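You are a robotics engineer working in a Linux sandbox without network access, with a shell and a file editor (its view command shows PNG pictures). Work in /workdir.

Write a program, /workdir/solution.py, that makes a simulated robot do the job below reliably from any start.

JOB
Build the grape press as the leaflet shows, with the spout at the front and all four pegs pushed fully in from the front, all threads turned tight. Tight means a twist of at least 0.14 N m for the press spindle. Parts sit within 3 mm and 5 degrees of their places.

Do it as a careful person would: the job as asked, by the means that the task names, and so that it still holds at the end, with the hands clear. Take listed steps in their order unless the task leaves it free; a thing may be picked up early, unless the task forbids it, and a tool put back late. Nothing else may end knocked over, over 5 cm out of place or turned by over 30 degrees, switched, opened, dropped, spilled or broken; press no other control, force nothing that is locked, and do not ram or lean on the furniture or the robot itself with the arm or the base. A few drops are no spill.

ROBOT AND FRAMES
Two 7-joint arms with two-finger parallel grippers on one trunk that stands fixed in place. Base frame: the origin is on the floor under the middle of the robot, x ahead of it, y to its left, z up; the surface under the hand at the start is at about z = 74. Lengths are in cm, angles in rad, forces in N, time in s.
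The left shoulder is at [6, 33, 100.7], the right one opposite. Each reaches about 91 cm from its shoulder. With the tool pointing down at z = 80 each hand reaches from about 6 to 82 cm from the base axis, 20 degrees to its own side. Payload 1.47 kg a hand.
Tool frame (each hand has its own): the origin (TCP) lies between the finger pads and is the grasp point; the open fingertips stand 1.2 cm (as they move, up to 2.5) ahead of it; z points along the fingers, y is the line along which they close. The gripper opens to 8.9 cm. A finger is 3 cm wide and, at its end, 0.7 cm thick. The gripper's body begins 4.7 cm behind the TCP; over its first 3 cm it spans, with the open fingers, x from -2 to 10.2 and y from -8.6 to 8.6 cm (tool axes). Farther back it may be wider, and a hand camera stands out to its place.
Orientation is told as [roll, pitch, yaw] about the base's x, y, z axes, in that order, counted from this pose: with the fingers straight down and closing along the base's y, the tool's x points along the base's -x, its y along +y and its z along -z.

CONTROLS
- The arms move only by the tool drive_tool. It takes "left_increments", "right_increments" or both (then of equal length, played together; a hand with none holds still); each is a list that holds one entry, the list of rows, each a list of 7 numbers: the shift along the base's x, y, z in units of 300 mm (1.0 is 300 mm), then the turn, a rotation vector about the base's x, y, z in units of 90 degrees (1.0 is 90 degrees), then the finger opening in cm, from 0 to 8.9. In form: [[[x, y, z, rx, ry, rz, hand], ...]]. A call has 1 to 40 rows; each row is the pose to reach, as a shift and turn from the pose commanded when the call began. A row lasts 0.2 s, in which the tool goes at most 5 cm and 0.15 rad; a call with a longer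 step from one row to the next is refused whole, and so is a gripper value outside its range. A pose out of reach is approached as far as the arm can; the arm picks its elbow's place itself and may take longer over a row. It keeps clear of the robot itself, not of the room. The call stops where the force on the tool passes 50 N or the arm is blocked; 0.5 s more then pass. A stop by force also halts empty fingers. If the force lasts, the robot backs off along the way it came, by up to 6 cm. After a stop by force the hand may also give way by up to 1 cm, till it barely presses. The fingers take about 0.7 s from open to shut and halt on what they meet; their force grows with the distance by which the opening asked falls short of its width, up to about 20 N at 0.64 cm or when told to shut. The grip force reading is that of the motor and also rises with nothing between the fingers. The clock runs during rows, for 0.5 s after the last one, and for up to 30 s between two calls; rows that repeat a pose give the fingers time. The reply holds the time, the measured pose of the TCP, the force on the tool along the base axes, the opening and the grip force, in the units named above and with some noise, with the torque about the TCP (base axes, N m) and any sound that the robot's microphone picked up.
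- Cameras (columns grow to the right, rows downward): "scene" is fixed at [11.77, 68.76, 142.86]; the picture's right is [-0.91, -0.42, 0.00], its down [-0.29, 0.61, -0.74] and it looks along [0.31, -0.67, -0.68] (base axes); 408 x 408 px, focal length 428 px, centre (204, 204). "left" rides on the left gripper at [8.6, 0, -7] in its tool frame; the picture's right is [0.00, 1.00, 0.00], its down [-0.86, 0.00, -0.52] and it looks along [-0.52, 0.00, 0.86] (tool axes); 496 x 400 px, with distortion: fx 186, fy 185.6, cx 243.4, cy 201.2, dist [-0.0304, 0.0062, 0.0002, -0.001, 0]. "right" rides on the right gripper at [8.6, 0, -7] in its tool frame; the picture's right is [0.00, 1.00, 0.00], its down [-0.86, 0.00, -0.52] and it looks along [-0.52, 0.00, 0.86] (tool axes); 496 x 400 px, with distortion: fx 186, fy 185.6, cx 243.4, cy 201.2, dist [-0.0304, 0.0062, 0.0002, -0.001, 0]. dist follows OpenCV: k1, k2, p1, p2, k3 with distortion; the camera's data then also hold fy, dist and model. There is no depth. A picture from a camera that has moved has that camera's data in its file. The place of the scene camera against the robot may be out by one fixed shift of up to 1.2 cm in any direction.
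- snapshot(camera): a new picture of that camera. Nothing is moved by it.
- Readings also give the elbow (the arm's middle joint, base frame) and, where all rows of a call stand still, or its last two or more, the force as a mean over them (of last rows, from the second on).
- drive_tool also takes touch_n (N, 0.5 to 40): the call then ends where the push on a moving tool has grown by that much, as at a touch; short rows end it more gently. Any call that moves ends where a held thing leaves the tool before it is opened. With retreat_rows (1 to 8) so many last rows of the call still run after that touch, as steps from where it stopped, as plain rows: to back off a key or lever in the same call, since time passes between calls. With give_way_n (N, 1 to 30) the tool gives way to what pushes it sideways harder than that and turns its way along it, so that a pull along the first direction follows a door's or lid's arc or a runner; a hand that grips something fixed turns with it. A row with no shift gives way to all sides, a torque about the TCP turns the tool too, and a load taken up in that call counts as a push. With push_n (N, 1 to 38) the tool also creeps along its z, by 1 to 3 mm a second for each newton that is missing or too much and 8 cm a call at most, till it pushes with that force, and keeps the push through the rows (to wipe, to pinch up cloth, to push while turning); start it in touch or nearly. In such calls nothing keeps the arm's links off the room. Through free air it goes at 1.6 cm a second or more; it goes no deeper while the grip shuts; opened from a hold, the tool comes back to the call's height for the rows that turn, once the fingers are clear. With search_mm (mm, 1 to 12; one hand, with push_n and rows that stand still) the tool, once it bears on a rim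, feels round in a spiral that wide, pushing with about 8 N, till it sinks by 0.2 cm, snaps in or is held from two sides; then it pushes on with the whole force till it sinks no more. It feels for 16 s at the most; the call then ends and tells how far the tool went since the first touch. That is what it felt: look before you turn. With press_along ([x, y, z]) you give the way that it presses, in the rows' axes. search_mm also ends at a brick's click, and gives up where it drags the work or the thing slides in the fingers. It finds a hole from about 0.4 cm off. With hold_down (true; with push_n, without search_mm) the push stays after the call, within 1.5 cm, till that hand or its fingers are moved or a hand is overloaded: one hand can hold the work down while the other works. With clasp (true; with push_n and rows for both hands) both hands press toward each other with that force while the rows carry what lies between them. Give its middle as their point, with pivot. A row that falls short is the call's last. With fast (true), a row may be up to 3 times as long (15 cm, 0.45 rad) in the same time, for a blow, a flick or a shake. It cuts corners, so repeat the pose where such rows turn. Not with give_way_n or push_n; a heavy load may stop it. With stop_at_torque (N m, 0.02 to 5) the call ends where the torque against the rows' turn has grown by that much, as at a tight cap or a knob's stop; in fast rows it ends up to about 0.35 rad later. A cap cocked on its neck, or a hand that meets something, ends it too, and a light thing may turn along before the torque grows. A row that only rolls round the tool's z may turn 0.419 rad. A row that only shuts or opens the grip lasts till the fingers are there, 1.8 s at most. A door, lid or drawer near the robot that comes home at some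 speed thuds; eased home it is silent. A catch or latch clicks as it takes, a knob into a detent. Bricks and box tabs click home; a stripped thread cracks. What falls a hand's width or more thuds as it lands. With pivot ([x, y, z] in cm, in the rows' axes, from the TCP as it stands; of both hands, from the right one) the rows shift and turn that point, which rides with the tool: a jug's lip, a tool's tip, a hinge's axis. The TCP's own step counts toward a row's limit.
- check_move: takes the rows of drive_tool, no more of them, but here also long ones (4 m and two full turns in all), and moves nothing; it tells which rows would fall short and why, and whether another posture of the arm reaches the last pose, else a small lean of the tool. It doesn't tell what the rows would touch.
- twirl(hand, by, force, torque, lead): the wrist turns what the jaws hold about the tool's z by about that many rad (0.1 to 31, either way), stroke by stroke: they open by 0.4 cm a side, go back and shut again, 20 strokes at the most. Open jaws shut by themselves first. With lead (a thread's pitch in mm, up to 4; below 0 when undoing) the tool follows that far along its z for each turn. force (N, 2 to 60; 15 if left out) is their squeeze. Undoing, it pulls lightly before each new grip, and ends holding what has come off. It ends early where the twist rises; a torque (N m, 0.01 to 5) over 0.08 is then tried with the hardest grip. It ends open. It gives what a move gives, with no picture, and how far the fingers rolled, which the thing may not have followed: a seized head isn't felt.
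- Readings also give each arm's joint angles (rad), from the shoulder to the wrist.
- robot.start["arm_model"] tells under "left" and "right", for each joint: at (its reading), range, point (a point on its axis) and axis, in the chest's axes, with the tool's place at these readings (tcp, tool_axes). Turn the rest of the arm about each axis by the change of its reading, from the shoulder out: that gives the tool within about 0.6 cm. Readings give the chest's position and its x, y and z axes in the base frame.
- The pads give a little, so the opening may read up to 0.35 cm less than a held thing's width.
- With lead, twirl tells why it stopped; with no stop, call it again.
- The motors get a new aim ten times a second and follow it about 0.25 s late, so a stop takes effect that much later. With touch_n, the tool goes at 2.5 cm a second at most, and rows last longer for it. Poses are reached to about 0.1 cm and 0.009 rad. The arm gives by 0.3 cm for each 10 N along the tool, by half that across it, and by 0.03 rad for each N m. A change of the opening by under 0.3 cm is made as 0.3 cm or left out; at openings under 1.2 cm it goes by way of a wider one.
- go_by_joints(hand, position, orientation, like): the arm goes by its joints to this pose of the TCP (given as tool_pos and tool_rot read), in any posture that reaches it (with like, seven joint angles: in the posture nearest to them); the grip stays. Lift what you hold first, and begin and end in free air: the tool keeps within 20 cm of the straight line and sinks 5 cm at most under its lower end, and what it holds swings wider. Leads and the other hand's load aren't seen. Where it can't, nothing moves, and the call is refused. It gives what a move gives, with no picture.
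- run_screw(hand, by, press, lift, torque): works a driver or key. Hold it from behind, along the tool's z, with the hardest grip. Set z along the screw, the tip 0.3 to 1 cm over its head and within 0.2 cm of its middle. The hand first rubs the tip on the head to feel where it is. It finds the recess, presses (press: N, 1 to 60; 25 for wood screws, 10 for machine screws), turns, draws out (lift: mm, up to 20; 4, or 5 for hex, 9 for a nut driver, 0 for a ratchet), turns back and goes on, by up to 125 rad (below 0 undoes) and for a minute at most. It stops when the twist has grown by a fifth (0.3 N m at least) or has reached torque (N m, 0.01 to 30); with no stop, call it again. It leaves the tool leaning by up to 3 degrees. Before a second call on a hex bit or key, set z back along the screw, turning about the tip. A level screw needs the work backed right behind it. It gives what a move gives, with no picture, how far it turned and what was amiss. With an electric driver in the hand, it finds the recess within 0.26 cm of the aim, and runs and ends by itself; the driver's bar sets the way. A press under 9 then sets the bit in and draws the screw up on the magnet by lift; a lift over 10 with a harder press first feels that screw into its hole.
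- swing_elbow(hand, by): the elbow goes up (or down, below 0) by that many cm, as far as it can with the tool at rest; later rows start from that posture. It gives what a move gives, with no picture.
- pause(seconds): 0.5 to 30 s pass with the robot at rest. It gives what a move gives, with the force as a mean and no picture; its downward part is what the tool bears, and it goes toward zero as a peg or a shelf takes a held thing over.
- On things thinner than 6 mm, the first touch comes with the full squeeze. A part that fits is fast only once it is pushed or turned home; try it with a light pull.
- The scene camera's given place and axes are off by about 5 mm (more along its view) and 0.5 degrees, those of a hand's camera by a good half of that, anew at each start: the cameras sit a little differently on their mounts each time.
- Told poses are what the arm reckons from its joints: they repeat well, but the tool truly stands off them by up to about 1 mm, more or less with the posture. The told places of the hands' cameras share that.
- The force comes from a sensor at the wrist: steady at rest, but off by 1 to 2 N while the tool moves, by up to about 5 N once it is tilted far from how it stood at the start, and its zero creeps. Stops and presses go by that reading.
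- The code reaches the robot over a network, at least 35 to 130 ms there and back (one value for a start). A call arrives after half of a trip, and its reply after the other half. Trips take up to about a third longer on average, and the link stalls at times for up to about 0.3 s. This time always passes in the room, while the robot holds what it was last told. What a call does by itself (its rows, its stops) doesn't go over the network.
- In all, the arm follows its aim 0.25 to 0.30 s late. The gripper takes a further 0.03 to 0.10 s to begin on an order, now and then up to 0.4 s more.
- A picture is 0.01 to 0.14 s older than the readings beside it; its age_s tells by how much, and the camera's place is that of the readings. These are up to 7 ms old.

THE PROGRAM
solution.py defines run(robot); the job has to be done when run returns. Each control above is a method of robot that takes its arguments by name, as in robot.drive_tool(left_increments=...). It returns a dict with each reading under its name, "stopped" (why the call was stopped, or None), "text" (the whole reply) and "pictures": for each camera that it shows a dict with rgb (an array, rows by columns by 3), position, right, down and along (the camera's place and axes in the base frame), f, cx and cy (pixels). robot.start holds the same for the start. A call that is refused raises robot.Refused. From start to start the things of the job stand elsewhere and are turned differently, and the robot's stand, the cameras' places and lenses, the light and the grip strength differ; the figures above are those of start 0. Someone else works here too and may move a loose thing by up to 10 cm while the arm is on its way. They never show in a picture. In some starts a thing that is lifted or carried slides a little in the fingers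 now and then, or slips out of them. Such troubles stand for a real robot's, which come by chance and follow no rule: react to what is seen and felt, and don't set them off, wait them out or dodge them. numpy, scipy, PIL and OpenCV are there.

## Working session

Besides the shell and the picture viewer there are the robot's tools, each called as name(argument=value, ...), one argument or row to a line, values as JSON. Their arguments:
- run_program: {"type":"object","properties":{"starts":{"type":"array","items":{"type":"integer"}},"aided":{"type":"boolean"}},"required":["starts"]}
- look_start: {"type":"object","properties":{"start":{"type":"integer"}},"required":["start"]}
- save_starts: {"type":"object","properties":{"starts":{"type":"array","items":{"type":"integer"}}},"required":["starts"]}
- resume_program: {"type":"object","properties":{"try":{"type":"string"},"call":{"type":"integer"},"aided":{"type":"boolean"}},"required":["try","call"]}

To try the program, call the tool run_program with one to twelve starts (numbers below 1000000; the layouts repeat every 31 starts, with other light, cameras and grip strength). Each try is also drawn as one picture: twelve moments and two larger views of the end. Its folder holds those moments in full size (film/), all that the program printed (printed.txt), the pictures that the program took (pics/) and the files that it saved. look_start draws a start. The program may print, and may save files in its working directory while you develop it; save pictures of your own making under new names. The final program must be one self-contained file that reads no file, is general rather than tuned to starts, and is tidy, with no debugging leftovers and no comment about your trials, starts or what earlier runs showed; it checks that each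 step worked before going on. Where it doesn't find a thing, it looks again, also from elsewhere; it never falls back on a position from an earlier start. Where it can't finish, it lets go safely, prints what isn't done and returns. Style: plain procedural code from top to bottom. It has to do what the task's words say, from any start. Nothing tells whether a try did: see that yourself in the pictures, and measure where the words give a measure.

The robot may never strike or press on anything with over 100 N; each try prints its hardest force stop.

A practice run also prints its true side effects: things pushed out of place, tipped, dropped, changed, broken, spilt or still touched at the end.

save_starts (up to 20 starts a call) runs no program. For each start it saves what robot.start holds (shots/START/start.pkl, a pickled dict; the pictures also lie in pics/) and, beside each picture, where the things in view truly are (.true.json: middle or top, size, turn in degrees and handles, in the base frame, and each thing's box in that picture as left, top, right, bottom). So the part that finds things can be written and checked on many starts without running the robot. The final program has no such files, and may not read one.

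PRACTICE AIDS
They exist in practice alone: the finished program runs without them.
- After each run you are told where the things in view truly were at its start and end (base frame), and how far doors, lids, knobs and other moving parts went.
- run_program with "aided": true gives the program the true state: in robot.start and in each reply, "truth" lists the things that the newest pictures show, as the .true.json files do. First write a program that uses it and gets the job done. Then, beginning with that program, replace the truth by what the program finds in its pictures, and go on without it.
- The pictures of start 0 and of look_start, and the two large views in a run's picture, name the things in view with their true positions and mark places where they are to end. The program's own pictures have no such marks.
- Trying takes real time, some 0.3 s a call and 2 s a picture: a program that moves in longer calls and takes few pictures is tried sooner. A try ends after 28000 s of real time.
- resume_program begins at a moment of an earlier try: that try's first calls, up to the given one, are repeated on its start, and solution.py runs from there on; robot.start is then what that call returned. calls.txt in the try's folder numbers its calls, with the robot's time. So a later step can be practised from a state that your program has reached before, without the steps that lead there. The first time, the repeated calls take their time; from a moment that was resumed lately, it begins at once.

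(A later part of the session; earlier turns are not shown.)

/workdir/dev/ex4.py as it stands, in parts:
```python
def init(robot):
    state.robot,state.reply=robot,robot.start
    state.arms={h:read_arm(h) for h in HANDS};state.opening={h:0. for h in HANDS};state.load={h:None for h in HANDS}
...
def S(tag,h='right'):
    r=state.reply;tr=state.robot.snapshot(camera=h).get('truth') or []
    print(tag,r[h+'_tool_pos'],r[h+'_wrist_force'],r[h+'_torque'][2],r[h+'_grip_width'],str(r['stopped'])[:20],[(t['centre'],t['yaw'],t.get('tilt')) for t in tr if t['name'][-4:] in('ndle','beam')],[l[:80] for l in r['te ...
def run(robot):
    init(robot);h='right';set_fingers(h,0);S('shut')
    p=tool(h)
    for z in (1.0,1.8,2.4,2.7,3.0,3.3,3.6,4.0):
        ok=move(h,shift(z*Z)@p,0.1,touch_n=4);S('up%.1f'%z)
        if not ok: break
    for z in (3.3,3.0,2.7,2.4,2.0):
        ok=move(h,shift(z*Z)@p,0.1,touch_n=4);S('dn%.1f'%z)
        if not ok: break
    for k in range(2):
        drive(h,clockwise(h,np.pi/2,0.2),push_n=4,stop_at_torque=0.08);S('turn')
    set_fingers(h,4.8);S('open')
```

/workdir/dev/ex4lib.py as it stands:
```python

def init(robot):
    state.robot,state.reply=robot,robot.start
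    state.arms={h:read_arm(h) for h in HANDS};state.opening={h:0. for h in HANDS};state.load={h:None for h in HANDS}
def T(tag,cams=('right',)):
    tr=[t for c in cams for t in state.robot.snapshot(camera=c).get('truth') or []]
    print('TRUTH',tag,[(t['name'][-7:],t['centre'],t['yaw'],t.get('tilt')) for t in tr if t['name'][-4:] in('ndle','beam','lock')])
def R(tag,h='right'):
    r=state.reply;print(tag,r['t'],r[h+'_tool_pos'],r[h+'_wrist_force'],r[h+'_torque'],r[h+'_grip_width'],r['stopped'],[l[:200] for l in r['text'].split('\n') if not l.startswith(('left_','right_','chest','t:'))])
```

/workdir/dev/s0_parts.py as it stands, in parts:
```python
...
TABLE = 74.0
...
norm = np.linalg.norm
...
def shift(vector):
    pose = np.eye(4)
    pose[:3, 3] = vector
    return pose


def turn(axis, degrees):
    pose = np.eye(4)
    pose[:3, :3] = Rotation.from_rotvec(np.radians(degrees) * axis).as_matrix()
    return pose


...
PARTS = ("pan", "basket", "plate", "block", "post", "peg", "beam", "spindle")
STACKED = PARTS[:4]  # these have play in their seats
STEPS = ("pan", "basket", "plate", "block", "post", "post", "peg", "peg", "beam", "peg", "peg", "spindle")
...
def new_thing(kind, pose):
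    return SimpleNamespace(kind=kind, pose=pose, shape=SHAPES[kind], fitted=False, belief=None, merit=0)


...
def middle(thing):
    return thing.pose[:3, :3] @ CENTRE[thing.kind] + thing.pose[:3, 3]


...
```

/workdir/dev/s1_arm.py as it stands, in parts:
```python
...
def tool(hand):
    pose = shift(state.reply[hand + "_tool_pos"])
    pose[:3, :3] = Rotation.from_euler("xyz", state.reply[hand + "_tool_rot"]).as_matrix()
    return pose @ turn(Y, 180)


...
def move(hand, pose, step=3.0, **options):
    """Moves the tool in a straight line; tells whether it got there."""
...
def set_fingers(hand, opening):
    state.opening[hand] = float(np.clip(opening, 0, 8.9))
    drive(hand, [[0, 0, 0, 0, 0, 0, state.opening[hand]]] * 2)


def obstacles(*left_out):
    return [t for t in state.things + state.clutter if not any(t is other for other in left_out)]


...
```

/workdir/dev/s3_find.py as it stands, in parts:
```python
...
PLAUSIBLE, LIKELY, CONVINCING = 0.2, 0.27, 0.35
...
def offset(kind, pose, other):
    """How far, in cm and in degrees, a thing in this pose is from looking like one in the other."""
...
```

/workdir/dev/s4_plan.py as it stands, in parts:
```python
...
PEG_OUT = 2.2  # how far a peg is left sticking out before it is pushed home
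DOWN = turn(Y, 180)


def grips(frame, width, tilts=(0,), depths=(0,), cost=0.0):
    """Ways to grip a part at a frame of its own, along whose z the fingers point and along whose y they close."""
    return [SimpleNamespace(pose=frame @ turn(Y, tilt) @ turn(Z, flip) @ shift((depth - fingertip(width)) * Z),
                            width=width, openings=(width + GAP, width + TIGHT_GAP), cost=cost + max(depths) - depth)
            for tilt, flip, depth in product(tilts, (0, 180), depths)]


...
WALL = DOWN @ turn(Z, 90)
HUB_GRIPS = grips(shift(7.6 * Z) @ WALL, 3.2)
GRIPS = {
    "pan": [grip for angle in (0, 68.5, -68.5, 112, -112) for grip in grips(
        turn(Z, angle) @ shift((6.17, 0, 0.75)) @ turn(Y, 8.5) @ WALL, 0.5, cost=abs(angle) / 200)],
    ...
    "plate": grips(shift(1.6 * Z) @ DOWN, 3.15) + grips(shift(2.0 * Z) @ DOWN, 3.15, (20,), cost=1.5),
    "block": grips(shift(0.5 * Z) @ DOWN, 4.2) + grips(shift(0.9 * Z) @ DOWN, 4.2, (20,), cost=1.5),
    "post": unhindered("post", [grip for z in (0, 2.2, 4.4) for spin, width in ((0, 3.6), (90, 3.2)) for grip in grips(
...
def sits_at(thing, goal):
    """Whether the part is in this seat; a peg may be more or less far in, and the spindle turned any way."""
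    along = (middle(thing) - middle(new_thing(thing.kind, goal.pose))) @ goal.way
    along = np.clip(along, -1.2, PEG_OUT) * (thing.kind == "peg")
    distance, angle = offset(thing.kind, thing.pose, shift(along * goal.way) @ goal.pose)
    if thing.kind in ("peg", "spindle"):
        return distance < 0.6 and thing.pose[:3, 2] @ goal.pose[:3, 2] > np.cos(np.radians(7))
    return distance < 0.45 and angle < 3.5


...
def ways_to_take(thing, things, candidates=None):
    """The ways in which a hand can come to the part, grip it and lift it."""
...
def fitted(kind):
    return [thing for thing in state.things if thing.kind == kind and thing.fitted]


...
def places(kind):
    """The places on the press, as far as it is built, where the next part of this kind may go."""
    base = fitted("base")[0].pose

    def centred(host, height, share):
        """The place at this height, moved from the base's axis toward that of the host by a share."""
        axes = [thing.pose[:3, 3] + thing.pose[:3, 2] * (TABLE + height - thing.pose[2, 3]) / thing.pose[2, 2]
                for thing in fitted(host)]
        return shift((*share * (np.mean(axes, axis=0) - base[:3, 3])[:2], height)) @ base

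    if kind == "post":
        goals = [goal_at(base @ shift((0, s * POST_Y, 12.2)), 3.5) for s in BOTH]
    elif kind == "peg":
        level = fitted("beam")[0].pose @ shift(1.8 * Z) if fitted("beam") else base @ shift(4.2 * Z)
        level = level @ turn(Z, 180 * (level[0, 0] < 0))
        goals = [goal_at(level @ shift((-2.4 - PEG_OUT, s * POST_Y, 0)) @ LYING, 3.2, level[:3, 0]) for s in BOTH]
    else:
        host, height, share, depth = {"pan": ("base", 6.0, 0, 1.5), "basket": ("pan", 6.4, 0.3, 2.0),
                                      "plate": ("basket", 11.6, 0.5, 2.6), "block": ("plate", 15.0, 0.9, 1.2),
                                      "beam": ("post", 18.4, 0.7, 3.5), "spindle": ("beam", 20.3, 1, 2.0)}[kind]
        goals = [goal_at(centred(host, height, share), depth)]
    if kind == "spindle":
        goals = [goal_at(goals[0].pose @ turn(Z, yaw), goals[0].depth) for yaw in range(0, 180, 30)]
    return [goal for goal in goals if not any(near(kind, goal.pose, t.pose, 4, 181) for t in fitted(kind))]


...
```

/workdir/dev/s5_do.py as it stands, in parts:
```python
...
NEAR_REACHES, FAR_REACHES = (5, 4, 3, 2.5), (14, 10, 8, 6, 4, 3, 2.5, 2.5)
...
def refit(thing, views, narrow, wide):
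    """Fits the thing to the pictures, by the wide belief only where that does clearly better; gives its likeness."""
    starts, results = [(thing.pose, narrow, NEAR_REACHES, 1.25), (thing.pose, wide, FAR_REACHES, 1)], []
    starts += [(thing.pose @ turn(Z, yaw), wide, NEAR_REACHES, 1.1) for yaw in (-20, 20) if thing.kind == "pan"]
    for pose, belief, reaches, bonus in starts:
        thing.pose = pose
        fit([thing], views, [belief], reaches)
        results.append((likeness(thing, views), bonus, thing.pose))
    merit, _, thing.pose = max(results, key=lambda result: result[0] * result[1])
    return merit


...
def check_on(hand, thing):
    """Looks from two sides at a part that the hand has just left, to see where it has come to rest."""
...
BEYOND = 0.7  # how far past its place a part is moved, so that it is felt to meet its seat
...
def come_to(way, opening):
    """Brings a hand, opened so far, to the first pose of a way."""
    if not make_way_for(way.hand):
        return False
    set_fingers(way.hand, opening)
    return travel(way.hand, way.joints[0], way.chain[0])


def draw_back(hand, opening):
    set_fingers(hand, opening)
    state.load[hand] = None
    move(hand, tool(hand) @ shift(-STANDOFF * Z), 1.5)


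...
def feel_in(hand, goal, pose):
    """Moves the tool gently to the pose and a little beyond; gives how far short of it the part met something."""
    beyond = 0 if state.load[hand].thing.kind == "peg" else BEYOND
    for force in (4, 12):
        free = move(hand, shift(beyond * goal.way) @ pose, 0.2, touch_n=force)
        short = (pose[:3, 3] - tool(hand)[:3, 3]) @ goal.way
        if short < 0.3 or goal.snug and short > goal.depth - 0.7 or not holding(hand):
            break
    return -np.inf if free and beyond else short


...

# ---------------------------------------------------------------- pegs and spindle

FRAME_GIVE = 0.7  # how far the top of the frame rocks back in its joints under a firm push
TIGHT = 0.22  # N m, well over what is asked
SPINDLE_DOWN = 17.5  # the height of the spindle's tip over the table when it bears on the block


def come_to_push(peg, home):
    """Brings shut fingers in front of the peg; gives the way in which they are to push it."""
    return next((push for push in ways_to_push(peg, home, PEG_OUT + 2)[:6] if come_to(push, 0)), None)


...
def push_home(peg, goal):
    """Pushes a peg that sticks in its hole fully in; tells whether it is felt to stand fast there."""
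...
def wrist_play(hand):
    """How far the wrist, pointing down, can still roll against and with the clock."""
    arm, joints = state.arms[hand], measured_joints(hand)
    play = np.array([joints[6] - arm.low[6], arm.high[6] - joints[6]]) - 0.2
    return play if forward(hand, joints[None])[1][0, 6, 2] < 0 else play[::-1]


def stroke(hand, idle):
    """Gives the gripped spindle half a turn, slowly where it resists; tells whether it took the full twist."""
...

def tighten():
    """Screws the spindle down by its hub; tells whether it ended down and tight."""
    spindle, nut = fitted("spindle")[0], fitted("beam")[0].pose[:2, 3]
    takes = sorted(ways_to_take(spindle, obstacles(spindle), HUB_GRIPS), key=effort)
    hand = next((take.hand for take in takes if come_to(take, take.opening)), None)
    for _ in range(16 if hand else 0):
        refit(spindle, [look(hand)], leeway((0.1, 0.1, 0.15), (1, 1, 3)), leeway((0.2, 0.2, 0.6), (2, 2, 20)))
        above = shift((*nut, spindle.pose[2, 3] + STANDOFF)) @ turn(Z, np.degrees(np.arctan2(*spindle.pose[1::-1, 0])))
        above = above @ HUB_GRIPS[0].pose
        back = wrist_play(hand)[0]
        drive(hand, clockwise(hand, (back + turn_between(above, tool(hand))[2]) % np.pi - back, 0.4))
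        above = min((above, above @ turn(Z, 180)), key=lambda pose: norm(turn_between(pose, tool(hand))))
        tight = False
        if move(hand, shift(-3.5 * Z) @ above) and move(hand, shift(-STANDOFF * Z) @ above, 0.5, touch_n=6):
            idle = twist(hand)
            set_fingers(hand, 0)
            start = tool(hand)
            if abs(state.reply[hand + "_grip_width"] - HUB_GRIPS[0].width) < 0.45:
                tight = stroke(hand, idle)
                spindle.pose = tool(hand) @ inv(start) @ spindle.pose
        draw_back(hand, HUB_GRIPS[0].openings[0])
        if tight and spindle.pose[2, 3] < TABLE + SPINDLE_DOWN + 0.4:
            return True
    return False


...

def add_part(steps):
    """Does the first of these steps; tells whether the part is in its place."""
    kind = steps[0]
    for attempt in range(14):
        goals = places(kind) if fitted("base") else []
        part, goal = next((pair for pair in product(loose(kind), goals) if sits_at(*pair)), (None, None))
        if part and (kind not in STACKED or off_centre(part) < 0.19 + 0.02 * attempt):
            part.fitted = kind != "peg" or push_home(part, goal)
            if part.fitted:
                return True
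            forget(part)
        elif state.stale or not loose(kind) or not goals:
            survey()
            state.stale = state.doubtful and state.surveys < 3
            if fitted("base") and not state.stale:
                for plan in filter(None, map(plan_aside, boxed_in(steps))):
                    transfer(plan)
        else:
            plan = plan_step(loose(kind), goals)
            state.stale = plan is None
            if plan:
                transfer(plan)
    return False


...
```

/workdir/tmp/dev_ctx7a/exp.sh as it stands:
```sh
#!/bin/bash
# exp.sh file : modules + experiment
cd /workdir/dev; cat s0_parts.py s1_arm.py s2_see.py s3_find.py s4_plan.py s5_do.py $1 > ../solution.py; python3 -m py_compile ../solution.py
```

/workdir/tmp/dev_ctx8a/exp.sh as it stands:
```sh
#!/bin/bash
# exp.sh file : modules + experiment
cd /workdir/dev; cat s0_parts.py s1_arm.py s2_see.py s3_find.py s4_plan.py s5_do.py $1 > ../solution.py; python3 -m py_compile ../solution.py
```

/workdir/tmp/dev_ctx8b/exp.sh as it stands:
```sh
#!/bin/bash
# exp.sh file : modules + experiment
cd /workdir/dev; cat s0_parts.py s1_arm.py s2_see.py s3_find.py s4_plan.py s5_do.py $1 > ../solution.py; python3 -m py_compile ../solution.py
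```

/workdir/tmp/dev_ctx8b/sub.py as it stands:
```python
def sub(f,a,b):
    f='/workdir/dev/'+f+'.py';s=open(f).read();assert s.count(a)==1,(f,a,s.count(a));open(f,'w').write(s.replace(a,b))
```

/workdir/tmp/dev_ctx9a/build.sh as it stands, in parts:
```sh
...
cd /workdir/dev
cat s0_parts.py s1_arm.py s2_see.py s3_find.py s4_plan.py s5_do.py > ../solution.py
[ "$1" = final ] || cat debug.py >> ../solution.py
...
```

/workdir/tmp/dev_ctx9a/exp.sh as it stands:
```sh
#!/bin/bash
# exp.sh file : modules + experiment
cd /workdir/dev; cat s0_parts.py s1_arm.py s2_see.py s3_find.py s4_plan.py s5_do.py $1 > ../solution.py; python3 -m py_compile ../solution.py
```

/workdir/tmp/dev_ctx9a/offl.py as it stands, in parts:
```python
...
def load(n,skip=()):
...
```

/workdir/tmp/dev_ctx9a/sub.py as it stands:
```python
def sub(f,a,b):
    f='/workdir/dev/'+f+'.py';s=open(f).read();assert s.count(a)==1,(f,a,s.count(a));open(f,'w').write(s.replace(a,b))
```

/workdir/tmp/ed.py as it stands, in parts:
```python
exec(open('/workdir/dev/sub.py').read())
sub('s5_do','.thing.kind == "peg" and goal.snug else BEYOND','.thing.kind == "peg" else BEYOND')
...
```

```bash
cd /workdir
cat > tmp/c1.py <<'EOF'
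import glob,pickle,numpy as np,re,sys
np.set_printoptions(precision=2,suppress=True,linewidth=200,formatter={'float':lambda x:'%5.2f'%x})
N={'must pan':'pan','grape basket':'basket','pressing plate':'plate','thrust block':'block'}
rows=[]
for r in sorted(glob.glob(sys.argv[1])):
    ds=sorted(glob.glob(r+'/d*_fit_*.pkl'));out={};base=None;last={}
    for f in ds:
        d=pickle.load(open(f,'rb'))
        b=[p for k,p,ft,_ in d['things'] if k=='base'][0][:2,3]
        tb=np.array([round(b[0]/5)*5,round((b[1]-3)/5)*5+3]);base=b-tb
        tr={N[t['name']]:np.array(t['centre']) for v in d['views'] for t in v[3] or [] if t['name'] in N}
        for k in('basket','plate','block'):
            if k in tr and tr[k][2]>83: last[k]=tr[k][:2]-tb
        k=d['kind']
        if k in('basket','plate','block') and d['end'][2,3]>79 and k in tr:
            out[k]=(tr[k][:2]-tb,d['end'][:2,3]-tr[k][:2],d['start'][:2,3]-tb,len(d['views']),out.get(k,[0]*5)[4]+1)
    if len(out)==3:
        print(r[5:],'base err',base,' | '.join('%s aim%s true%s esterr%s end%s n%d'%(k[:3],out[k][2],out[k][0],out[k][1],last[k],out[k][4]) for k in('basket','plate')),'blk',out['block'][0],last['block'])
        rows.append([base]+[x for k in('basket','plate','block') for x in(out[k][0]-out[k][2],out[k][0],out[k][1],last[k]-out[k][0],last[k])])
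a=np.array(rows);names=['base']+[k+' '+n for k in('basket','plate','block') for n in('true-aim','true','esterr','later','end')]
for i,n in enumerate(names): print('%-16s mean'%n,a[:,i].mean(0),'sd',a[:,i].std(0),'max %.2f'%np.linalg.norm(a[:,i],axis=1).max())
EOF
python3 tmp/c1.py 'runs/03[0-3]_*' | cut -c1-250
python3 - <<'EOF'
s=open('/workdir/dev/ex4.py').read()
s=s[:s.index('def run(')];open('/workdir/dev/ex4lib.py','w').write(s)
open('/workdir/dev/ex4.py','w').write(s+'''def run(robot):
    init(robot);h='left';p=tool(h)
    for d in ((0,0),(0.15,0),(-0.15,0),(0,0.2),(0,-0.2),(-0.35,0)):
        q=shift((*d,0))@p;move(h,q,0.5);print(d)
        for k in range(3):
            move(h,shift(-3.3*Z)@q,0.2,touch_n=4);S(' feel',h)
        move(h,q,0.5)
''')
EOF
dev/exp.sh ex4.py
```

```text
030_start10 base err [-0.01 -0.02] bas aim[-0.00 -0.07] true[ 0.10  0.00] esterr[ 0.03 -0.04] end[ 0.10  0.00] n1 | pla aim[ 0.06 -0.04] true[ 0.10  0.00] esterr[-0.02 -0.03] end[ 0.10  0.00] n1 blk [ 0.10  0.00] [ 0.10  0.00]
030_start11 base err [-0.00  0.03] bas aim[-0.02 -0.02] true[ 0.00  0.00] esterr[-0.10 -0.03] end[ 0.00  0.00] n1 | pla aim[-0.03 -0.01] true[ 0.00  0.00] esterr[ 0.05  0.06] end[ 0.00  0.10] n1 blk [ 0.00  0.10] [ 0.00  0.10]
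030_start12 base err [ 0.02 -0.03] bas aim[ 0.03  0.01] true[ 0.10  0.00] esterr[-0.07 -0.07] end[ 0.10  0.00] n1 | pla aim[ 0.04 -0.04] true[ 0.00  0.00] esterr[ 0.03 -0.04] end[-0.10 -0.10] n1 blk [-0.10 -0.10] [-0.10 -0.10]
030_start13 base err [ 0.01  0.00] bas aim[ 0.03 -0.01] true[ 0.00 -0.10] esterr[ 0.01  0.03] end[ 0.00 -0.10] n1 | pla aim[ 0.03 -0.04] true[ 0.00  0.00] esterr[ 0.04 -0.05] end[ 0.10 -0.10] n1 blk [ 0.10 -0.10] [ 0.10 -0.10]
030_start14 base err [-0.02 -0.03] bas aim[ 0.05 -0.01] true[ 0.20 -0.10] esterr[-0.13 -0.00] end[ 0.20 -0.10] n1 | pla aim[ 0.01 -0.08] true[ 0.10  0.00] esterr[-0.12 -0.11] end[ 0.00 -0.10] n1 blk [ 0.00 -0.10] [ 0.00 -0.10]
030_start3 base err [ 0.00 -0.05] bas aim[ 0.02 -0.10] true[ 0.10  0.00] esterr[-0.00  0.01] end[ 0.10  0.00] n1 | pla aim[ 0.06 -0.04] true[ 0.10  0.00] esterr[-0.05 -0.08] end[ 0.00  0.00] n1 blk [ 0.00  0.00] [ 0.00  0.00]
030_start7 base err [ 0.00 -0.01] bas aim[ 0.05 -0.01] true[ 0.00 -0.10] esterr[ 0.03 -0.01] end[ 0.00 -0.10] n1 | pla aim[ 0.03 -0.04] true[ 0.10  0.00] esterr[ 0.08 -0.07] end[ 0.10  0.00] n1 blk [ 0.20  0.00] [ 0.20  0.00]
030_start8 base err [-0.05 -0.08] bas aim[ 0.01 -0.09] true[ 0.00 -0.10] esterr[-0.03  0.07] end[ 0.00 -0.10] n1 | pla aim[-0.02 -0.08] true[ 0.00  0.00] esterr[-0.16 -0.04] end[-0.20 -0.10] n1 blk [-0.20 -0.10] [-0.20 -0.10]
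031_start16 base err [-0.07  0.09] bas aim[-0.09  0.05] true[ 0.00  0.10] esterr[-0.13  0.04] end[ 0.00  0.10] n1 | pla aim[-0.09  0.11] true[ 0.00  0.10] esterr[-0.02  0.03] end[ 0.00  0.10] n1 blk [ 0.00  0.10] [ 0.00  0.10]
031_start17 base err [-0.03  0.04] bas aim[-0.03  0.08] true[ 0.00  0.10] esterr[-0.09  0.05] end[ 0.00  0.10] n1 | pla aim[-0.04  0.10] true[ 0.00  0.00] esterr[-0.04  0.06] end[ 0.00  0.10] n1 blk [ 0.00  0.10] [ 0.00  0.10]
031_start18 base err [-0.01 -0.05] bas aim[-0.04 -0.05] true[-0.10  0.00] esterr[-0.00 -0.03] end[-0.10  0.00] n1 | pla aim[-0.07 -0.06] true[-0.10  0.00] esterr[ 0.02 -0.05] end[ 0.00 -0.10] n1 blk [ 0.10 -0.10] [ 0.10 -0.10]
031_start19 base err [ 0.01 -0.05] bas aim[ 0.04 -0.09] true[ 0.10  0.00] esterr[-0.03  0.01] end[ 0.10  0.00] n1 | pla aim[ 0.07 -0.03] true[ 0.20 -0.10] esterr[-0.09 -0.00] end[ 0.20 -0.10] n1 blk [ 0.20 -0.10] [ 0.20 -0.10]
031_start20 base err [ 0.00  0.00] bas aim[ 0.03  0.03] true[ 0.20  0.00] esterr[-0.06 -0.02] end[ 0.20  0.00] n1 | pla aim[ 0.09 -0.02] true[ 0.30 -0.10] esterr[ 0.03  0.07] end[ 0.30  0.00] n1 blk [ 0.30  0.00] [ 0.30  0.00]
031_start21 base err [ 0.02  0.01] bas aim[ 0.08  0.05] true[ 0.10  0.00] esterr[ 0.03  0.04] end[ 0.10  0.00] n1 | pla aim[ 0.09  0.05] true[ 0.10  0.10] esterr[ 0.04 -0.08] end[ 0.10  0.10] n1 blk [ 0.10  0.10] [ 0.10  0.10]
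031_start22 base err [ 0.01 -0.00] bas aim[ 0.04 -0.03] true[ 0.10  0.00] esterr[-0.08  0.04] end[ 0.10  0.00] n1 | pla aim[ 0.04  0.02] true[ 0.00  0.00] esterr[ 0.05 -0.03] end[ 0.10  0.00] n1 blk [ 0.10  0.00] [ 0.10  0.00]
032_start23 base err [-0.06  0.12] bas aim[-0.03  0.13] true[ 0.00  0.10] esterr[-0.11  0.02] end[ 0.00  0.10] n1 | pla aim[-0.06  0.14] true[ 0.00  0.10] esterr[-0.04  0.09] end[ 0.10  0.10] n1 blk [ 0.10  0.00] [ 0.10  0.00]
032_start24 base err [-0.07 -0.07] bas aim[-0.08 -0.07] true[ 0.00  0.10] esterr[-0.18 -0.16] end[ 0.00  0.10] n1 | pla aim[-0.09 -0.06] true[ 0.00  0.10] esterr[-0.04 -0.17] end[ 0.00  0.10] n1 blk [ 0.10  0.10] [ 0.10  0.10]
032_start25 base err [ 0.03 -0.05] bas aim[ 0.08 -0.05] true[ 0.20 -0.10] esterr[-0.17 -0.10] end[ 0.20 -0.10] n1 | pla aim[ 0.04 -0.14] true[ 0.10  0.00] esterr[-0.12 -0.15] end[ 0.10 -0.20] n1 blk [ 0.10 -0.10] [ 0.10 -0.10]
032_start26 base err [-0.01 -0.02] bas aim[ 0.02 -0.01] true[ 0.10  0.10] esterr[-0.10 -0.08] end[ 0.10  0.10] n1 | pla aim[ 0.02  0.02] true[ 0.00  0.10] esterr[ 0.05 -0.06] end[ 0.10  0.10] n1 blk [ 0.10  0.00] [ 0.10  0.00]
032_start27 base err [-0.03 -0.00] bas aim[ 0.01 -0.02] true[ 0.00 -0.10] esterr[ 0.02  0.09] end[ 0.00 -0.10] n1 | pla aim[-0.01  0.00] true[ 0.10  0.00] esterr[ 0.00  0.00] end[ 0.00 -0.10] n1 blk [ 0.00 -0.20] [ 0.00 -0.20]
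032_start28 base err [ 0.01 -0.01] bas aim[ 0.00  0.01] true[ 0.10  0.00] esterr[-0.11  0.04] end[ 0.10  0.00] n1 | pla aim[ 0.01  0.00] true[ 0.00  0.10] esterr[ 0.01 -0.08] end[ 0.00 -0.10] n1 blk [ 0.10 -0.10] [ 0.10 -0.10]
032_start29 base err [ 0.01 -0.01] bas aim[ 0.04 -0.01] true[ 0.10  0.00] esterr[-0.05  0.06] end[ 0.10  0.00] n1 | pla aim[ 0.05  0.03] true[ 0.00  0.00] esterr[ 0.02 -0.02] end[ 0.00  0.00] n1 blk [ 0.10 -0.10] [ 0.10 -0.10]
032_start30 base err [-0.01  0.01] bas aim[ 0.04  0.04] true[ 0.20  0.00] esterr[-0.19  0.06] end[ 0.20  0.00] n1 | pla aim[ 0.01  0.02] true[ 0.10  0.10] esterr[-0.04 -0.02] end[ 0.10  0.10] n1 blk [ 0.10  0.10] [ 0.10  0.10]
033_start32 base err [ 0.02  0.08] bas aim[ 0.04  0.09] true[ 0.10  0.10] esterr[-0.04 -0.03] end[ 0.10  0.10] n1 | pla aim[ 0.04  0.06] true[ 0.10  0.10] esterr[ 0.00 -0.03] end[ 0.10  0.10] n1 blk [ 0.10  0.10] [ 0.10  0.10]
033_start37 base err [-0.00 -0.02] bas aim[ 0.00 -0.01] true[ 0.00  0.10] esterr[ 0.08 -0.06] end[ 0.00  0.10] n1 | pla aim[ 0.04  0.02] true[ 0.00  0.10] esterr[ 0.06 -0.08] end[ 0.10  0.00] n1 blk [ 0.10  0.10] [ 0.10  0.10]
033_start46 base err [ 0.02  0.01] bas aim[ 0.05 -0.00] true[ 0.20  0.00] esterr[-0.08 -0.08] end[ 0.20  0.00] n1 | pla aim[ 0.09 -0.02] true[ 0.10  0.00] esterr[ 0.01 -0.04] end[ 0.10  0.10] n1 blk [ 0.10  0.10] [ 0.10  0.10]
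033_start49 base err [ 0.01 -0.02] bas aim[ 0.02 -0.05] true[ 0.00  0.00] esterr[ 0.01  0.06] end[ 0.00  0.00] n1 | pla aim[ 0.01 -0.01] true[ 0.00  0.00] esterr[ 0.11 -0.07] end[ 0.10  0.00] n1 blk [ 0.10  0.00] [ 0.10  0.00]
033_start50 base err [-0.00 -0.03] bas aim[ 0.03 -0.03] true[-0.10  0.00] esterr[-0.06  0.02] end[-0.10  0.00] n1 | pla aim[-0.06 -0.02] true[ 0.00 -0.10] esterr[-0.04 -0.02] end[ 0.00 -0.10] n1 blk [ 0.00 -0.10] [ 0.00 -0.10]
033_start51 base err [-0.03 -0.03] bas aim[ 0.00 -0.00] true[ 0.10  0.00] esterr[-0.05 -0.02] end[ 0.10  0.00] n1 | pla aim[ 0.04 -0.03] true[ 0.00  0.10] esterr[ 0.03 -0.14] end[ 0.10  0.00] n1 blk [ 0.10  0.00] [ 0.10  0.00]
033_start53 base err [ 0.11 -0.10] bas aim[ 0.13 -0.08] true[ 0.10 -0.10] esterr[ 0.06 -0.00] end[ 0.10 -0.10] n3 | pla aim[ 0.15 -0.11] true[ 0.20 -0.10] esterr[ 0.01  0.01] end[ 0.20  0.00] n1 blk [ 0.20  0.00] [ 0.20  0.00]
033_start55 base err [ 0.04  0.08] bas aim[ 0.10  0.05] true[ 0.10  0.00] esterr[ 0.06  0.17] end[ 0.00  0.10] n1 | pla aim[ 0.10  0.11] true[ 0.10  0.10] esterr[ 0.01  0.09] end[ 0.10  0.20] n1 blk [ 0.10  0.20] [ 0.10  0.20]
base             mean [-0.00 -0.01] sd [ 0.04  0.05] max 0.15
basket true-aim  mean [ 0.05  0.01] sd [ 0.07  0.06] max 0.19
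basket true      mean [ 0.07  0.00] sd [ 0.08  0.07] max 0.22
basket esterr    mean [-0.05  0.00] sd [ 0.07  0.06] max 0.24
basket later     mean [-0.00  0.00] sd [ 0.02  0.02] max 0.14
basket end       mean [ 0.06  0.00] sd [ 0.08  0.07] max 0.22
plate true-aim   mean [ 0.03  0.03] sd [ 0.06  0.06] max 0.22
plate true       mean [ 0.05  0.02] sd [ 0.08  0.07] max 0.32
plate esterr     mean [-0.00 -0.03] sd [ 0.06  0.06] max 0.19
plate later      mean [ 0.01 -0.02] sd [ 0.07  0.08] max 0.22
plate end        mean [ 0.06  0.00] sd [ 0.09  0.09] max 0.30
block true-aim   mean [ 0.04 -0.00] sd [ 0.07  0.08] max 0.25
block true       mean [ 0.08 -0.00] sd [ 0.09  0.09] max 0.30
block esterr     mean [-0.00 -0.01] sd [ 0.05  0.07] max 0.20
block later      mean [ 0.00  0.00] sd [ 0.00  0.00] max 0.00
block end        mean [ 0.08 -0.00] sd [ 0.09  0.09] max 0.30
```

resume_program(
  try="034_start131",
  call=548,
  aided=true,
)

```text
start 131: the program ran to its end; ended at 942 s after 48 calls; force stops 0; side effects: wp screw is still touched; picture: runs/038_start131/film.png
truly, at the start (base frame, cm): must pan middle [38.6, -27.7, 75.0], turned 106.0 degrees; grape basket middle [57.4, -29.6, 77.7], turned -90.0 degrees; pressing plate middle [45.0, -48.1, 76.1], turned 109.0 degrees; thrust block middle [60.6, -18.7, 75.2], turned -81.0 degrees; press beam middle [48.0, 22.8, 75.9], turned -90.0 degrees; press post middle [35.1, -6.1, 75.6], turned -13.0 degrees; walnut peg middle [31.1, 25.8, 76.5], turned -92.0 degrees; walnut peg middle [30.8, 16.6, 76.5], turned -92.0 degrees; press post middle [34.9, 38.0, 75.6], turned 125.0 degrees; walnut peg middle [31.0, 21.2, 76.5], turned -92.0 degrees; walnut peg middle [30.6, 12.0, 76.5], turned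 -92.0 degrees; press spindle middle [67.9, -1.0, 75.3], turned 97.0 degrees; peg holder middle [31.9, 18.9, 75.3], turned -92.0 degrees; post holder middle [59.5, 22.0, 75.9], turned -90.0 degrees
truly, at the end (base frame, cm): must pan middle [48.6, -6.9, 81.0], turned -88.0 degrees; grape basket middle [50.1, -6.9, 84.1], turned -60.0 degrees; pressing plate middle [49.9, -6.8, 87.7], turned 157.0 degrees; thrust block middle [50.0, -6.8, 90.2], turned -64.0 degrees; press beam middle [50.0, -7.0, 94.3], turned -90.0 degrees; press post middle [50.0, -17.5, 86.2], turned 90.0 degrees; walnut peg middle [49.3, 3.5, 94.1], turned -91.0 degrees; walnut peg middle [49.3, -17.5, 78.1], turned -90.0 degrees; press post middle [50.0, 3.5, 86.2], turned 90.0 degrees; walnut peg middle [49.1, -17.5, 94.1], turned -91.0 degrees; press spindle middle [50.0, -7.1, 101.9], turned 70.0 degrees; post holder middle [59.5, 22.0, 75.9], turned -90.0 degrees; peg holder middle [31.9, 18.9, 75.3], turned -92.0 degrees; press leaflet middle [85.3, -2.5, 87.3], turned -90.0 degrees
 [48.49, -5.92, 100.19] [1.0, -0.7, -3.3] -0.03 2.04 stopped in row 4 (le [([50.2, -7.0, 94.4], -90.0, 1), ([50.3, -7.0, 99.2], 68.0, 1)] []
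 feel [48.42, -5.99, 100.35] [0.8, -0.4, -0.6] -0.06 2.04 stopped in row 2 (le [([50.2, -7.0, 94.3], -90.0, 0), ([50.4, -7.1, 99.3], 72.0, 1)] []
(0.15, 0)
 feel [48.57, -5.99, 100.27] [0.4, -0.3, 0.6] -0.01 2.04 stopped in row 16 (l [([50.3, -7.0, 94.3], -90.0, 1), ([50.5, -7.1, 99.3], 72.0, 1)] []
 feel [48.64, -6.0, 100.27] [0.5, -0.3, -0.2] -0.01 2.04 stopped in row 3 (le [([50.4, -7.0, 94.3], -90.0, 1), ([50.6, -7.1, 99.3], 72.0, 1)] []
 feel [48.56, -5.95, 100.23] [0.0, -0.1, -0.7] 0.0 2.04 stopped in row 3 (le [([50.4, -7.1, 94.4], -90.0, 1), ([50.5, -7.1, 99.2], 72.0, 1)] []
(-0.15, 0)
 feel [48.33, -5.98, 100.23] [0.9, -0.2, -1.3] 0.06 2.04 stopped in row 16 (l [([50.2, -7.1, 94.4], -90.0, 1), ([50.2, -7.1, 99.2], 72.0, 1)] []
 feel [48.32, -5.93, 100.21] [0.6, 0.1, 0.1] 0.04 2.04 stopped in row 4 (le [([50.2, -7.1, 94.3], -90.0, 1), ([50.2, -7.1, 99.2], 71.0, 1)] []
 feel [48.27, -6.0, 100.23] [0.5, 0.3, 0.2] 0.08 2.04 stopped in row 3 (le [([50.1, -7.1, 94.3], -90.0, 1), ([50.2, -7.1, 99.2], 71.0, 1)] []
(0, 0.2)
 feel [48.3, -5.83, 100.1] [0.4, -1.2, -0.1] 0.01 2.04 stopped in row 16 (l [([50.2, -6.9, 94.3], -90.0, 0), ([50.2, -6.9, 99.2], 73.0, 0)] []
 feel [48.4, -5.79, 100.1] [0.5, -0.9, -0.4] -0.02 2.04 stopped in row 4 (le [([50.3, -6.9, 94.3], -90.0, 1), ([50.3, -6.9, 99.2], 73.0, 1)] []
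 feel [48.41, -5.81, 100.13] [0.5, -0.7, -0.3] -0.03 2.07 stopped in row 3 (le [([50.3, -6.9, 94.3], -90.0, 0), ([50.3, -6.9, 99.2], 73.0, 0)] []
(0, -0.2)
 feel [48.46, -6.07, 100.12] [0.5, 0.0, -1.7] 0.01 2.04 stopped in row 15 (l [([50.3, -7.2, 94.3], -90.0, 1), ([50.4, -7.2, 99.2], 69.0, 1)] []
 feel [48.44, -6.18, 100.12] [0.7, 0.4, -0.7] 0.02 2.04 stopped in row 4 (le [([50.3, -7.3, 94.4], -90.0, 1), ([50.4, -7.3, 99.2], 69.0, 1)] []
 feel [48.47, -6.09, 100.12] [0.9, 0.6, -0.3] 0.02 2.04 stopped in row 3 (le [([50.3, -7.2, 94.3], -90.0, 1), ([50.4, -7.2, 99.2], 69.0, 1)] []
(-0.35, 0)
 feel [48.08, -5.96, 100.11] [1.3, -0.5, -0.2] -0.01 2.04 stopped in row 17 (l [([50.0, -7.1, 94.3], -90.0, 0), ([50.0, -7.1, 99.1], 70.0, 0)] []
 feel [48.07, -5.95, 100.11] [1.5, -0.8, 0.0] 0.01 2.04 stopped in row 3 (le [([50.0, -7.1, 94.3], -90.0, 0), ([50.0, -7.1, 99.1], 70.0, 0)] []
 feel [48.04, -5.96, 100.1] [0.8, -0.8, 0.1] 0.07 2.04 stopped in row 3 (le [([50.0, -7.1, 94.3], -90.0, 0), ([49.9, -7.1, 99.2], 70.0, 0)] []
```

```bash
cd /workdir; cat > tmp/c2.py <<'EOF'
import glob,pickle,numpy as np,re,sys
np.set_printoptions(precision=2,suppress=True,linewidth=200)
rad=[]
for r in sorted(glob.glob(sys.argv[1])):
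    L=open(r+'/log.txt').read().split('\n')
    i=[k for k,l in enumerate(L) if 'hover' in l and k and any('pick spindle True' in m for m in L[max(0,k-8):k])]
    if i:
        seg=L[i[-1]:i[-1]+4];feel=[re.sub(r'.*feel ','',l) for l in seg if 'feel' in l];hov=re.sub(r'.*hover ','',seg[0])
    else: continue
    pegs=[]
    for f in sorted(glob.glob(r+'/d*_fit_spindle.pkl')):
        d=pickle.load(open(f,'rb'));b=round([p for k,p,ft,_ in d['things'] if k=='base'][0][0,3]/5)*5
        if d['end'][2,3]>88:
            x={round(t['centre'][1]):round(b-0.6-t['centre'][0],1) for v in d['views'] for t in v[3] or [] if t['name']=='walnut peg' and t['centre'][2]>90}
            pegs.append(max(x.values(),default=np.nan))
    print(r[5:],'feel',feel,'hover',hov,'pegs out: after insert %.1f, max in strokes %.1f'%(pegs[0],np.nanmax(pegs[1:])) if len(pegs)>1 else '')
    for f in sorted(glob.glob(r+'/d*_hover_basket.pkl')):
        d=pickle.load(open(f,'rb'));h=d['views'][0][0];tr=[t for t in d['views'][0][3] or [] if 'basket' in t['name']]
        if tr:
            u=d['end'][:2,3]-np.array(d['reply'][h+'_tool_pos'][:2]);u/=np.linalg.norm(u);c=d['end'][:3,:3]@[0,0,3.75]+d['end'][:3,3];e=np.array(tr[0]['centre'][:2])-c[:2]
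            rad.append((e@u,e@[-u[1],u[0]],u[0]))
rad=np.array(rad);print('basket in hand radial/tangential/ux',np.median(rad,0),rad.std(0))
EOF
python3 tmp/c2.py 'runs/03[0-3]_*'
```

```text
030_start10 feel ['-0.05 [0.3, 0.6, 1.3]'] hover [-0.13  0.   -0.  ] tilt 0/0 pegs out: after insert -0.1, max in strokes -0.1
030_start11 feel ['0.07 [-0.9, -2.3, 0.2]'] hover [-0.14  0.05 -0.05] tilt 1/0 pegs out: after insert 0.0, max in strokes -0.1
030_start12 feel ['-0.05 [0.2, 0.1, 0.1]'] hover [-0.13 -0.   -0.03] tilt 0/0 pegs out: after insert 0.5, max in strokes 0.0
030_start13 feel ['-0.10 [-4.0, 0.2, 2.8]'] hover [0.18 0.03 0.02] tilt 0/0 pegs out: after insert 0.0, max in strokes 0.0
030_start14 feel ['0.01 [-0.6, 1.3, 0.4]'] hover [-0.05  0.04  0.1 ] tilt 0/0 pegs out: after insert 0.0, max in strokes 0.0
030_start3 feel ['0.16 [0.7, -0.8, -0.8]'] hover [ 0.14 -0.03 -0.2 ] tilt 1/0 pegs out: after insert 0.2, max in strokes 0.1
030_start7 feel ['0.04 [-2.4, 0.6, 2.2]'] hover [ 0.27 -0.06 -0.09] tilt 1/0 pegs out: after insert 0.9, max in strokes 0.0
030_start8 feel ['0.05 [-0.4, -2.3, 0.4]'] hover [ 0.06 -0.02  0.23] tilt 2/0 pegs out: after insert 0.0, max in strokes -0.1
031_start16 feel ['0.15 [-0.7, 1.4, 1.7]'] hover [-0.05  0.    0.53] tilt 5/0 pegs out: after insert 0.1, max in strokes 0.0
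031_start17 feel ['-0.15 [1.2, 0.3, 0.3]'] hover [-0.15 -0.03 -0.09] tilt 1/0 pegs out: after insert 0.5, max in strokes 0.0
031_start18 feel ['0.64 [1.5, -0.6, 1.1]', '0.69 [0.9, -0.4, 0.8]', '0.60 [1.4, -0.4, 1.1]'] hover [-0.2   0.02 -1.11] tilt 10/0 pegs out: after insert 0.0, max in strokes 0.3
031_start20 feel ['0.04 [0.2, 1.1, 0.5]'] hover [-0.02 -0.05  0.11] tilt 0/0 pegs out: after insert -0.1, max in strokes 0.0
031_start21 feel ['-0.05 [-0.2, 1.4, -0.1]'] hover [-0.21 -0.02 -0.07] tilt 1/0 pegs out: after insert 0.0, max in strokes 0.0
032_start23 feel ['-0.16 [0.6, -0.8, 0.2]'] hover [ 0.17  0.06 -0.02] tilt 1/0 pegs out: after insert 0.0, max in strokes 0.0
032_start24 feel ['0.07 [0.7, 0.6, 0.4]'] hover [ 0.02 -0.01  0.04] tilt 84/84 
032_start25 feel ['-0.09 [-2.1, 0.4, 2.5]'] hover [-0.06  0.05 -0.18] tilt 1/0 pegs out: after insert 0.0, max in strokes 0.0
032_start26 feel ['0.00 [0.2, 0.8, -1.0]'] hover [-0.03  0.08 -0.08] tilt 0/0 pegs out: after insert 1.1, max in strokes 0.0
032_start27 feel ['-0.06 [2.0, 0.3, 1.9]'] hover [ 0.08  0.   -0.31] tilt 3/0 pegs out: after insert 0.3, max in strokes 0.1
032_start28 feel ['-0.01 [0.1, 0.5, -0.4]'] hover [-0.02  0.06  0.01] tilt 0/0 pegs out: after insert 0.0, max in strokes -0.1
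032_start29 feel ['-0.02 [0.0, 0.9, -0.5]'] hover [-0.07 -0.04  0.01] tilt 0/0 pegs out: after insert -0.1, max in strokes 0.0
032_start30 feel ['-0.06 [0.4, 0.5, 1.6]'] hover [ 0.08 -0.04 -0.06] tilt 0/0 pegs out: after insert 0.0, max in strokes 0.0
033_start32 feel ['-0.02 [0.2, -0.4, 1.0]'] hover [-0.11 -0.11 -0.01] tilt 1/0 pegs out: after insert 0.0, max in strokes 0.0
033_start37 feel ['-0.05 [-0.3, -0.5, 0.0]'] hover [ 0.02 -0.02 -0.1 ] tilt 1/0 pegs out: after insert 0.1, max in strokes 0.0
033_start46 feel ['-0.01 [-0.7, 0.2, 0.6]'] hover [-0.06 -0.08 -0.08] tilt 0/0 pegs out: after insert 0.0, max in strokes 0.0
033_start49 feel ['0.07 [-0.6, 0.4, 0.5]'] hover [0.11 0.05 0.06] tilt 5/0 pegs out: after insert 0.0, max in strokes 0.0
033_start50 feel ['0.03 [3.1, -0.5, 1.0]'] hover [0.01 0.01 0.24] tilt 0/0 pegs out: after insert 0.0, max in strokes 0.0
033_start51 feel ['-0.01 [0.2, 0.0, 0.1]'] hover [-0.15  0.02 -0.01] tilt 0/0 pegs out: after insert 0.0, max in strokes 0.0
033_start53 feel ['0.05 [-0.1, 1.3, -1.4]'] hover [-0.03  0.05  0.07] tilt 0/0 pegs out: after insert 0.0, max in strokes -0.1
033_start55 feel ['-0.06 [0.2, 0.2, -2.6]'] hover [ 0.16 -0.03 -0.18] tilt 1/0 pegs out: after insert 0.0, max in strokes -0.1
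basket in hand radial/tangential/ux [-0.   -0.01 -0.6 ] [0.05 0.08 0.81]
```

```bash
cd /workdir/dev; cat > /tmp/ed3.py <<'EOF'
exec(open('/workdir/dev/sub.py').read())
sub('s5_do','''    for force in (4, 12):
        free = move(hand, shift(beyond * goal.way) @ pose, 0.2, touch_n=force)
        short = (pose[:3, 3] - tool(hand)[:3, 3]) @ goal.way
        if short < 0.3 or goal.snug''','''    for force, enough in ((4, 0.1), (4, 0.3), (12, 0.3)):
        free = move(hand, shift(beyond * goal.way) @ pose, 0.2, touch_n=force)
        short = (pose[:3, 3] - tool(hand)[:3, 3]) @ goal.way
        if short < enough or goal.snug''')
sub('s4_plan','''DOWN = turn(Y, 180)
''','''SPINDLE_UP, SPINDLE_DOWN = 20.3, 17.5  # the heights of its tip over the table: at the thread's start, and on the block
DOWN = turn(Y, 180)
''')
sub('s4_plan','''"beam": ("post", 18.4, 0.7, 3.5), "spindle": ("beam", 20.3, 1, 2.0)}[kind]''','''"beam": ("post", 18.4, 0.7, 3.5), "spindle": ("beam", SPINDLE_UP, 1, 2.0)}[kind]''')
sub('s5_do','''SPINDLE_DOWN = 17.5  # the height of the spindle's tip over the table when it bears on the block
''','')
sub('s4_plan','''    """Whether the part is in this seat; a peg may be more or less far in, and the spindle turned any way."""
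    along = (middle(thing) - middle(new_thing(thing.kind, goal.pose))) @ goal.way
    along = np.clip(along, -1.2, PEG_OUT) * (thing.kind == "peg")
    distance, angle = offset(thing.kind, thing.pose, shift(along * goal.way) @ goal.pose)
    if thing.kind in ("peg", "spindle"):
''','''    """Whether the part is in this seat; a peg or the spindle may be more or less far in, and turned any way."""
    play = {"peg": (-1.2, PEG_OUT), "spindle": (0, SPINDLE_UP - SPINDLE_DOWN)}.get(thing.kind, (0, 0))
    along = np.clip((middle(thing) - middle(new_thing(thing.kind, goal.pose))) @ goal.way, *play)
    distance, angle = offset(thing.kind, thing.pose, shift(along * goal.way) @ goal.pose)
    if thing.kind in ("peg", "spindle"):
''')
sub('s5_do','''    for pose, belief, reaches, bonus in starts:
''','''    drop = thing.pose[2, 3] - TABLE - SPINDLE_DOWN
    if thing.kind == "spindle" and drop > 1:  # it drops through its nut if the thread doesn't take it
        starts.append((shift(-drop * Z) @ thing.pose, narrow, NEAR_REACHES, 1))
    for pose, belief, reaches, bonus in starts:
''')
sub('s5_do','''def tighten():
''','''def find_thread(hand, height):
    """Lifts the gripped spindle, whose tip is at this height, and if it comes loose lowers it on to the thread's start."""
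    start = tool(hand)
    seat = shift((TABLE + SPINDLE_UP - height) * Z) @ start
    move(hand, shift(BEYOND * Z) @ seat, 0.1, touch_n=4)
    if tool(hand)[2, 3] > start[2, 3] + 1:
        move(hand, shift(BEYOND * Z) @ seat, 0.1, touch_n=4)
        move(hand, shift(-BEYOND * Z) @ seat, 0.1, touch_n=4)


def tighten():
''')
sub('s5_do','range(16 if hand else 0)','range(24 if hand else 0)')
sub('s5_do','''                tight = stroke(hand, idle)
''','''                tight = stroke(hand, idle)
                if not tight and spindle.pose[2, 3] < TABLE + SPINDLE_DOWN + 0.2:
                    find_thread(hand, spindle.pose[2, 3])
''')
sub('s5_do','''# ---------------------------------------------------------------- pegs and spindle
''','''# ---------------------------------------------------------------- centring, pushing home and tightening
''')
sub('s5_do','''def come_to_push(peg, home):
''','''def centre_stack(block, goal):
    """Centres the block, and with it the plate, by shutting the fingers on it from two sides over the base's axis."""
    centred = new_thing("block", shift((*fitted("base")[0].pose[:2, 3], goal.pose[2, 3])))
    takes = sorted(ways_to_take(centred, obstacles(block), BLOCK_GRIPS), key=effort)
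    take = next((take for take in takes[:6] if come_to(take, take.opening)), None)
    if take is None:
        return
    hand = take.hand
    against, along = wrist_play(hand)
    for roll in (0, 90 if along > against else -90):
        pose = take.chain[1] @ turn(Z, roll)
        for _ in range(4):
            there = move(hand, pose, 1.0, touch_n=6)
            if not there or norm((tool(hand) - pose)[:2, 3]) < 0.05:
                break
        if not there:
            break
        set_fingers(hand, 0)
        set_fingers(hand, take.opening)
    draw_back(hand, take.opening)
    block.pose = centred.pose
    check_on(hand, block)


def come_to_push(peg, home):
''')
sub('s4_plan','''HUB_GRIPS = grips(shift(7.6 * Z) @ WALL, 3.2)
''','''HUB_GRIPS = grips(shift(7.6 * Z) @ WALL, 3.2)
BLOCK_GRIPS = grips(shift(0.5 * Z) @ DOWN, 4.2)
''')
sub('s4_plan','''    "block": grips(shift(0.5 * Z) @ DOWN, 4.2) + grips(''','''    "block": BLOCK_GRIPS + grips(''')
sub('s0_parts','''STACKED = PARTS[:4]  # these have play in their seats''','''STACKED = PARTS[:3]  # these have play in their seats''')
sub('s5_do','''            part.fitted = kind != "peg" or push_home(part, goal)
            if part.fitted:
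''','''            part.fitted = secure(part, goal)
            if part.fitted:
''')
sub('s5_do','''def add_part(steps):
''','''def secure(part, goal):
    """Does what a part still needs once it is in its seat; tells whether it is then in its place."""
    if part.kind == "peg":
        return push_home(part, goal)
    if part.kind == "block":
        centre_stack(part, goal)
    return part.merit >= PLAUSIBLE and sits_at(part, goal)


def add_part(steps):
''')
EOF
python3 /tmp/ed3.py; grep -n "STACKED\|\.merit = \|\.merit=" s*.py | head -20; sed -n '/^def forget/,/^def find_cl/p' s3_find.py
```

```text
s0_parts.py:79:STACKED = PARTS[:3]  # these have play in their seats
s3_find.py:167:    thing.merit = likeness(thing, views) * (buried < 0.3).mean() * (0.92 if belief is ANYHOW else 1) \
s3_find.py:269:            thing.merit = likeness(thing, best_views(thing, views))
s5_do.py:65:    thing.merit = refit(thing, views, thing.belief + leeway(0.2, 1.5), thing.belief)
s5_do.py:404:        if part and (kind not in STACKED or off_centre(part) < 0.19 + 0.02 * attempt):
def forget(thing):
    """Gives up on the thing's place, so that it will be looked for anew."""
    state.things = [t for t in state.things if t is not thing]
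    state.lost, state.stale = [t for t in state.lost[-3:] if t is not thing] + [thing], True


def find_clutter(space):
```

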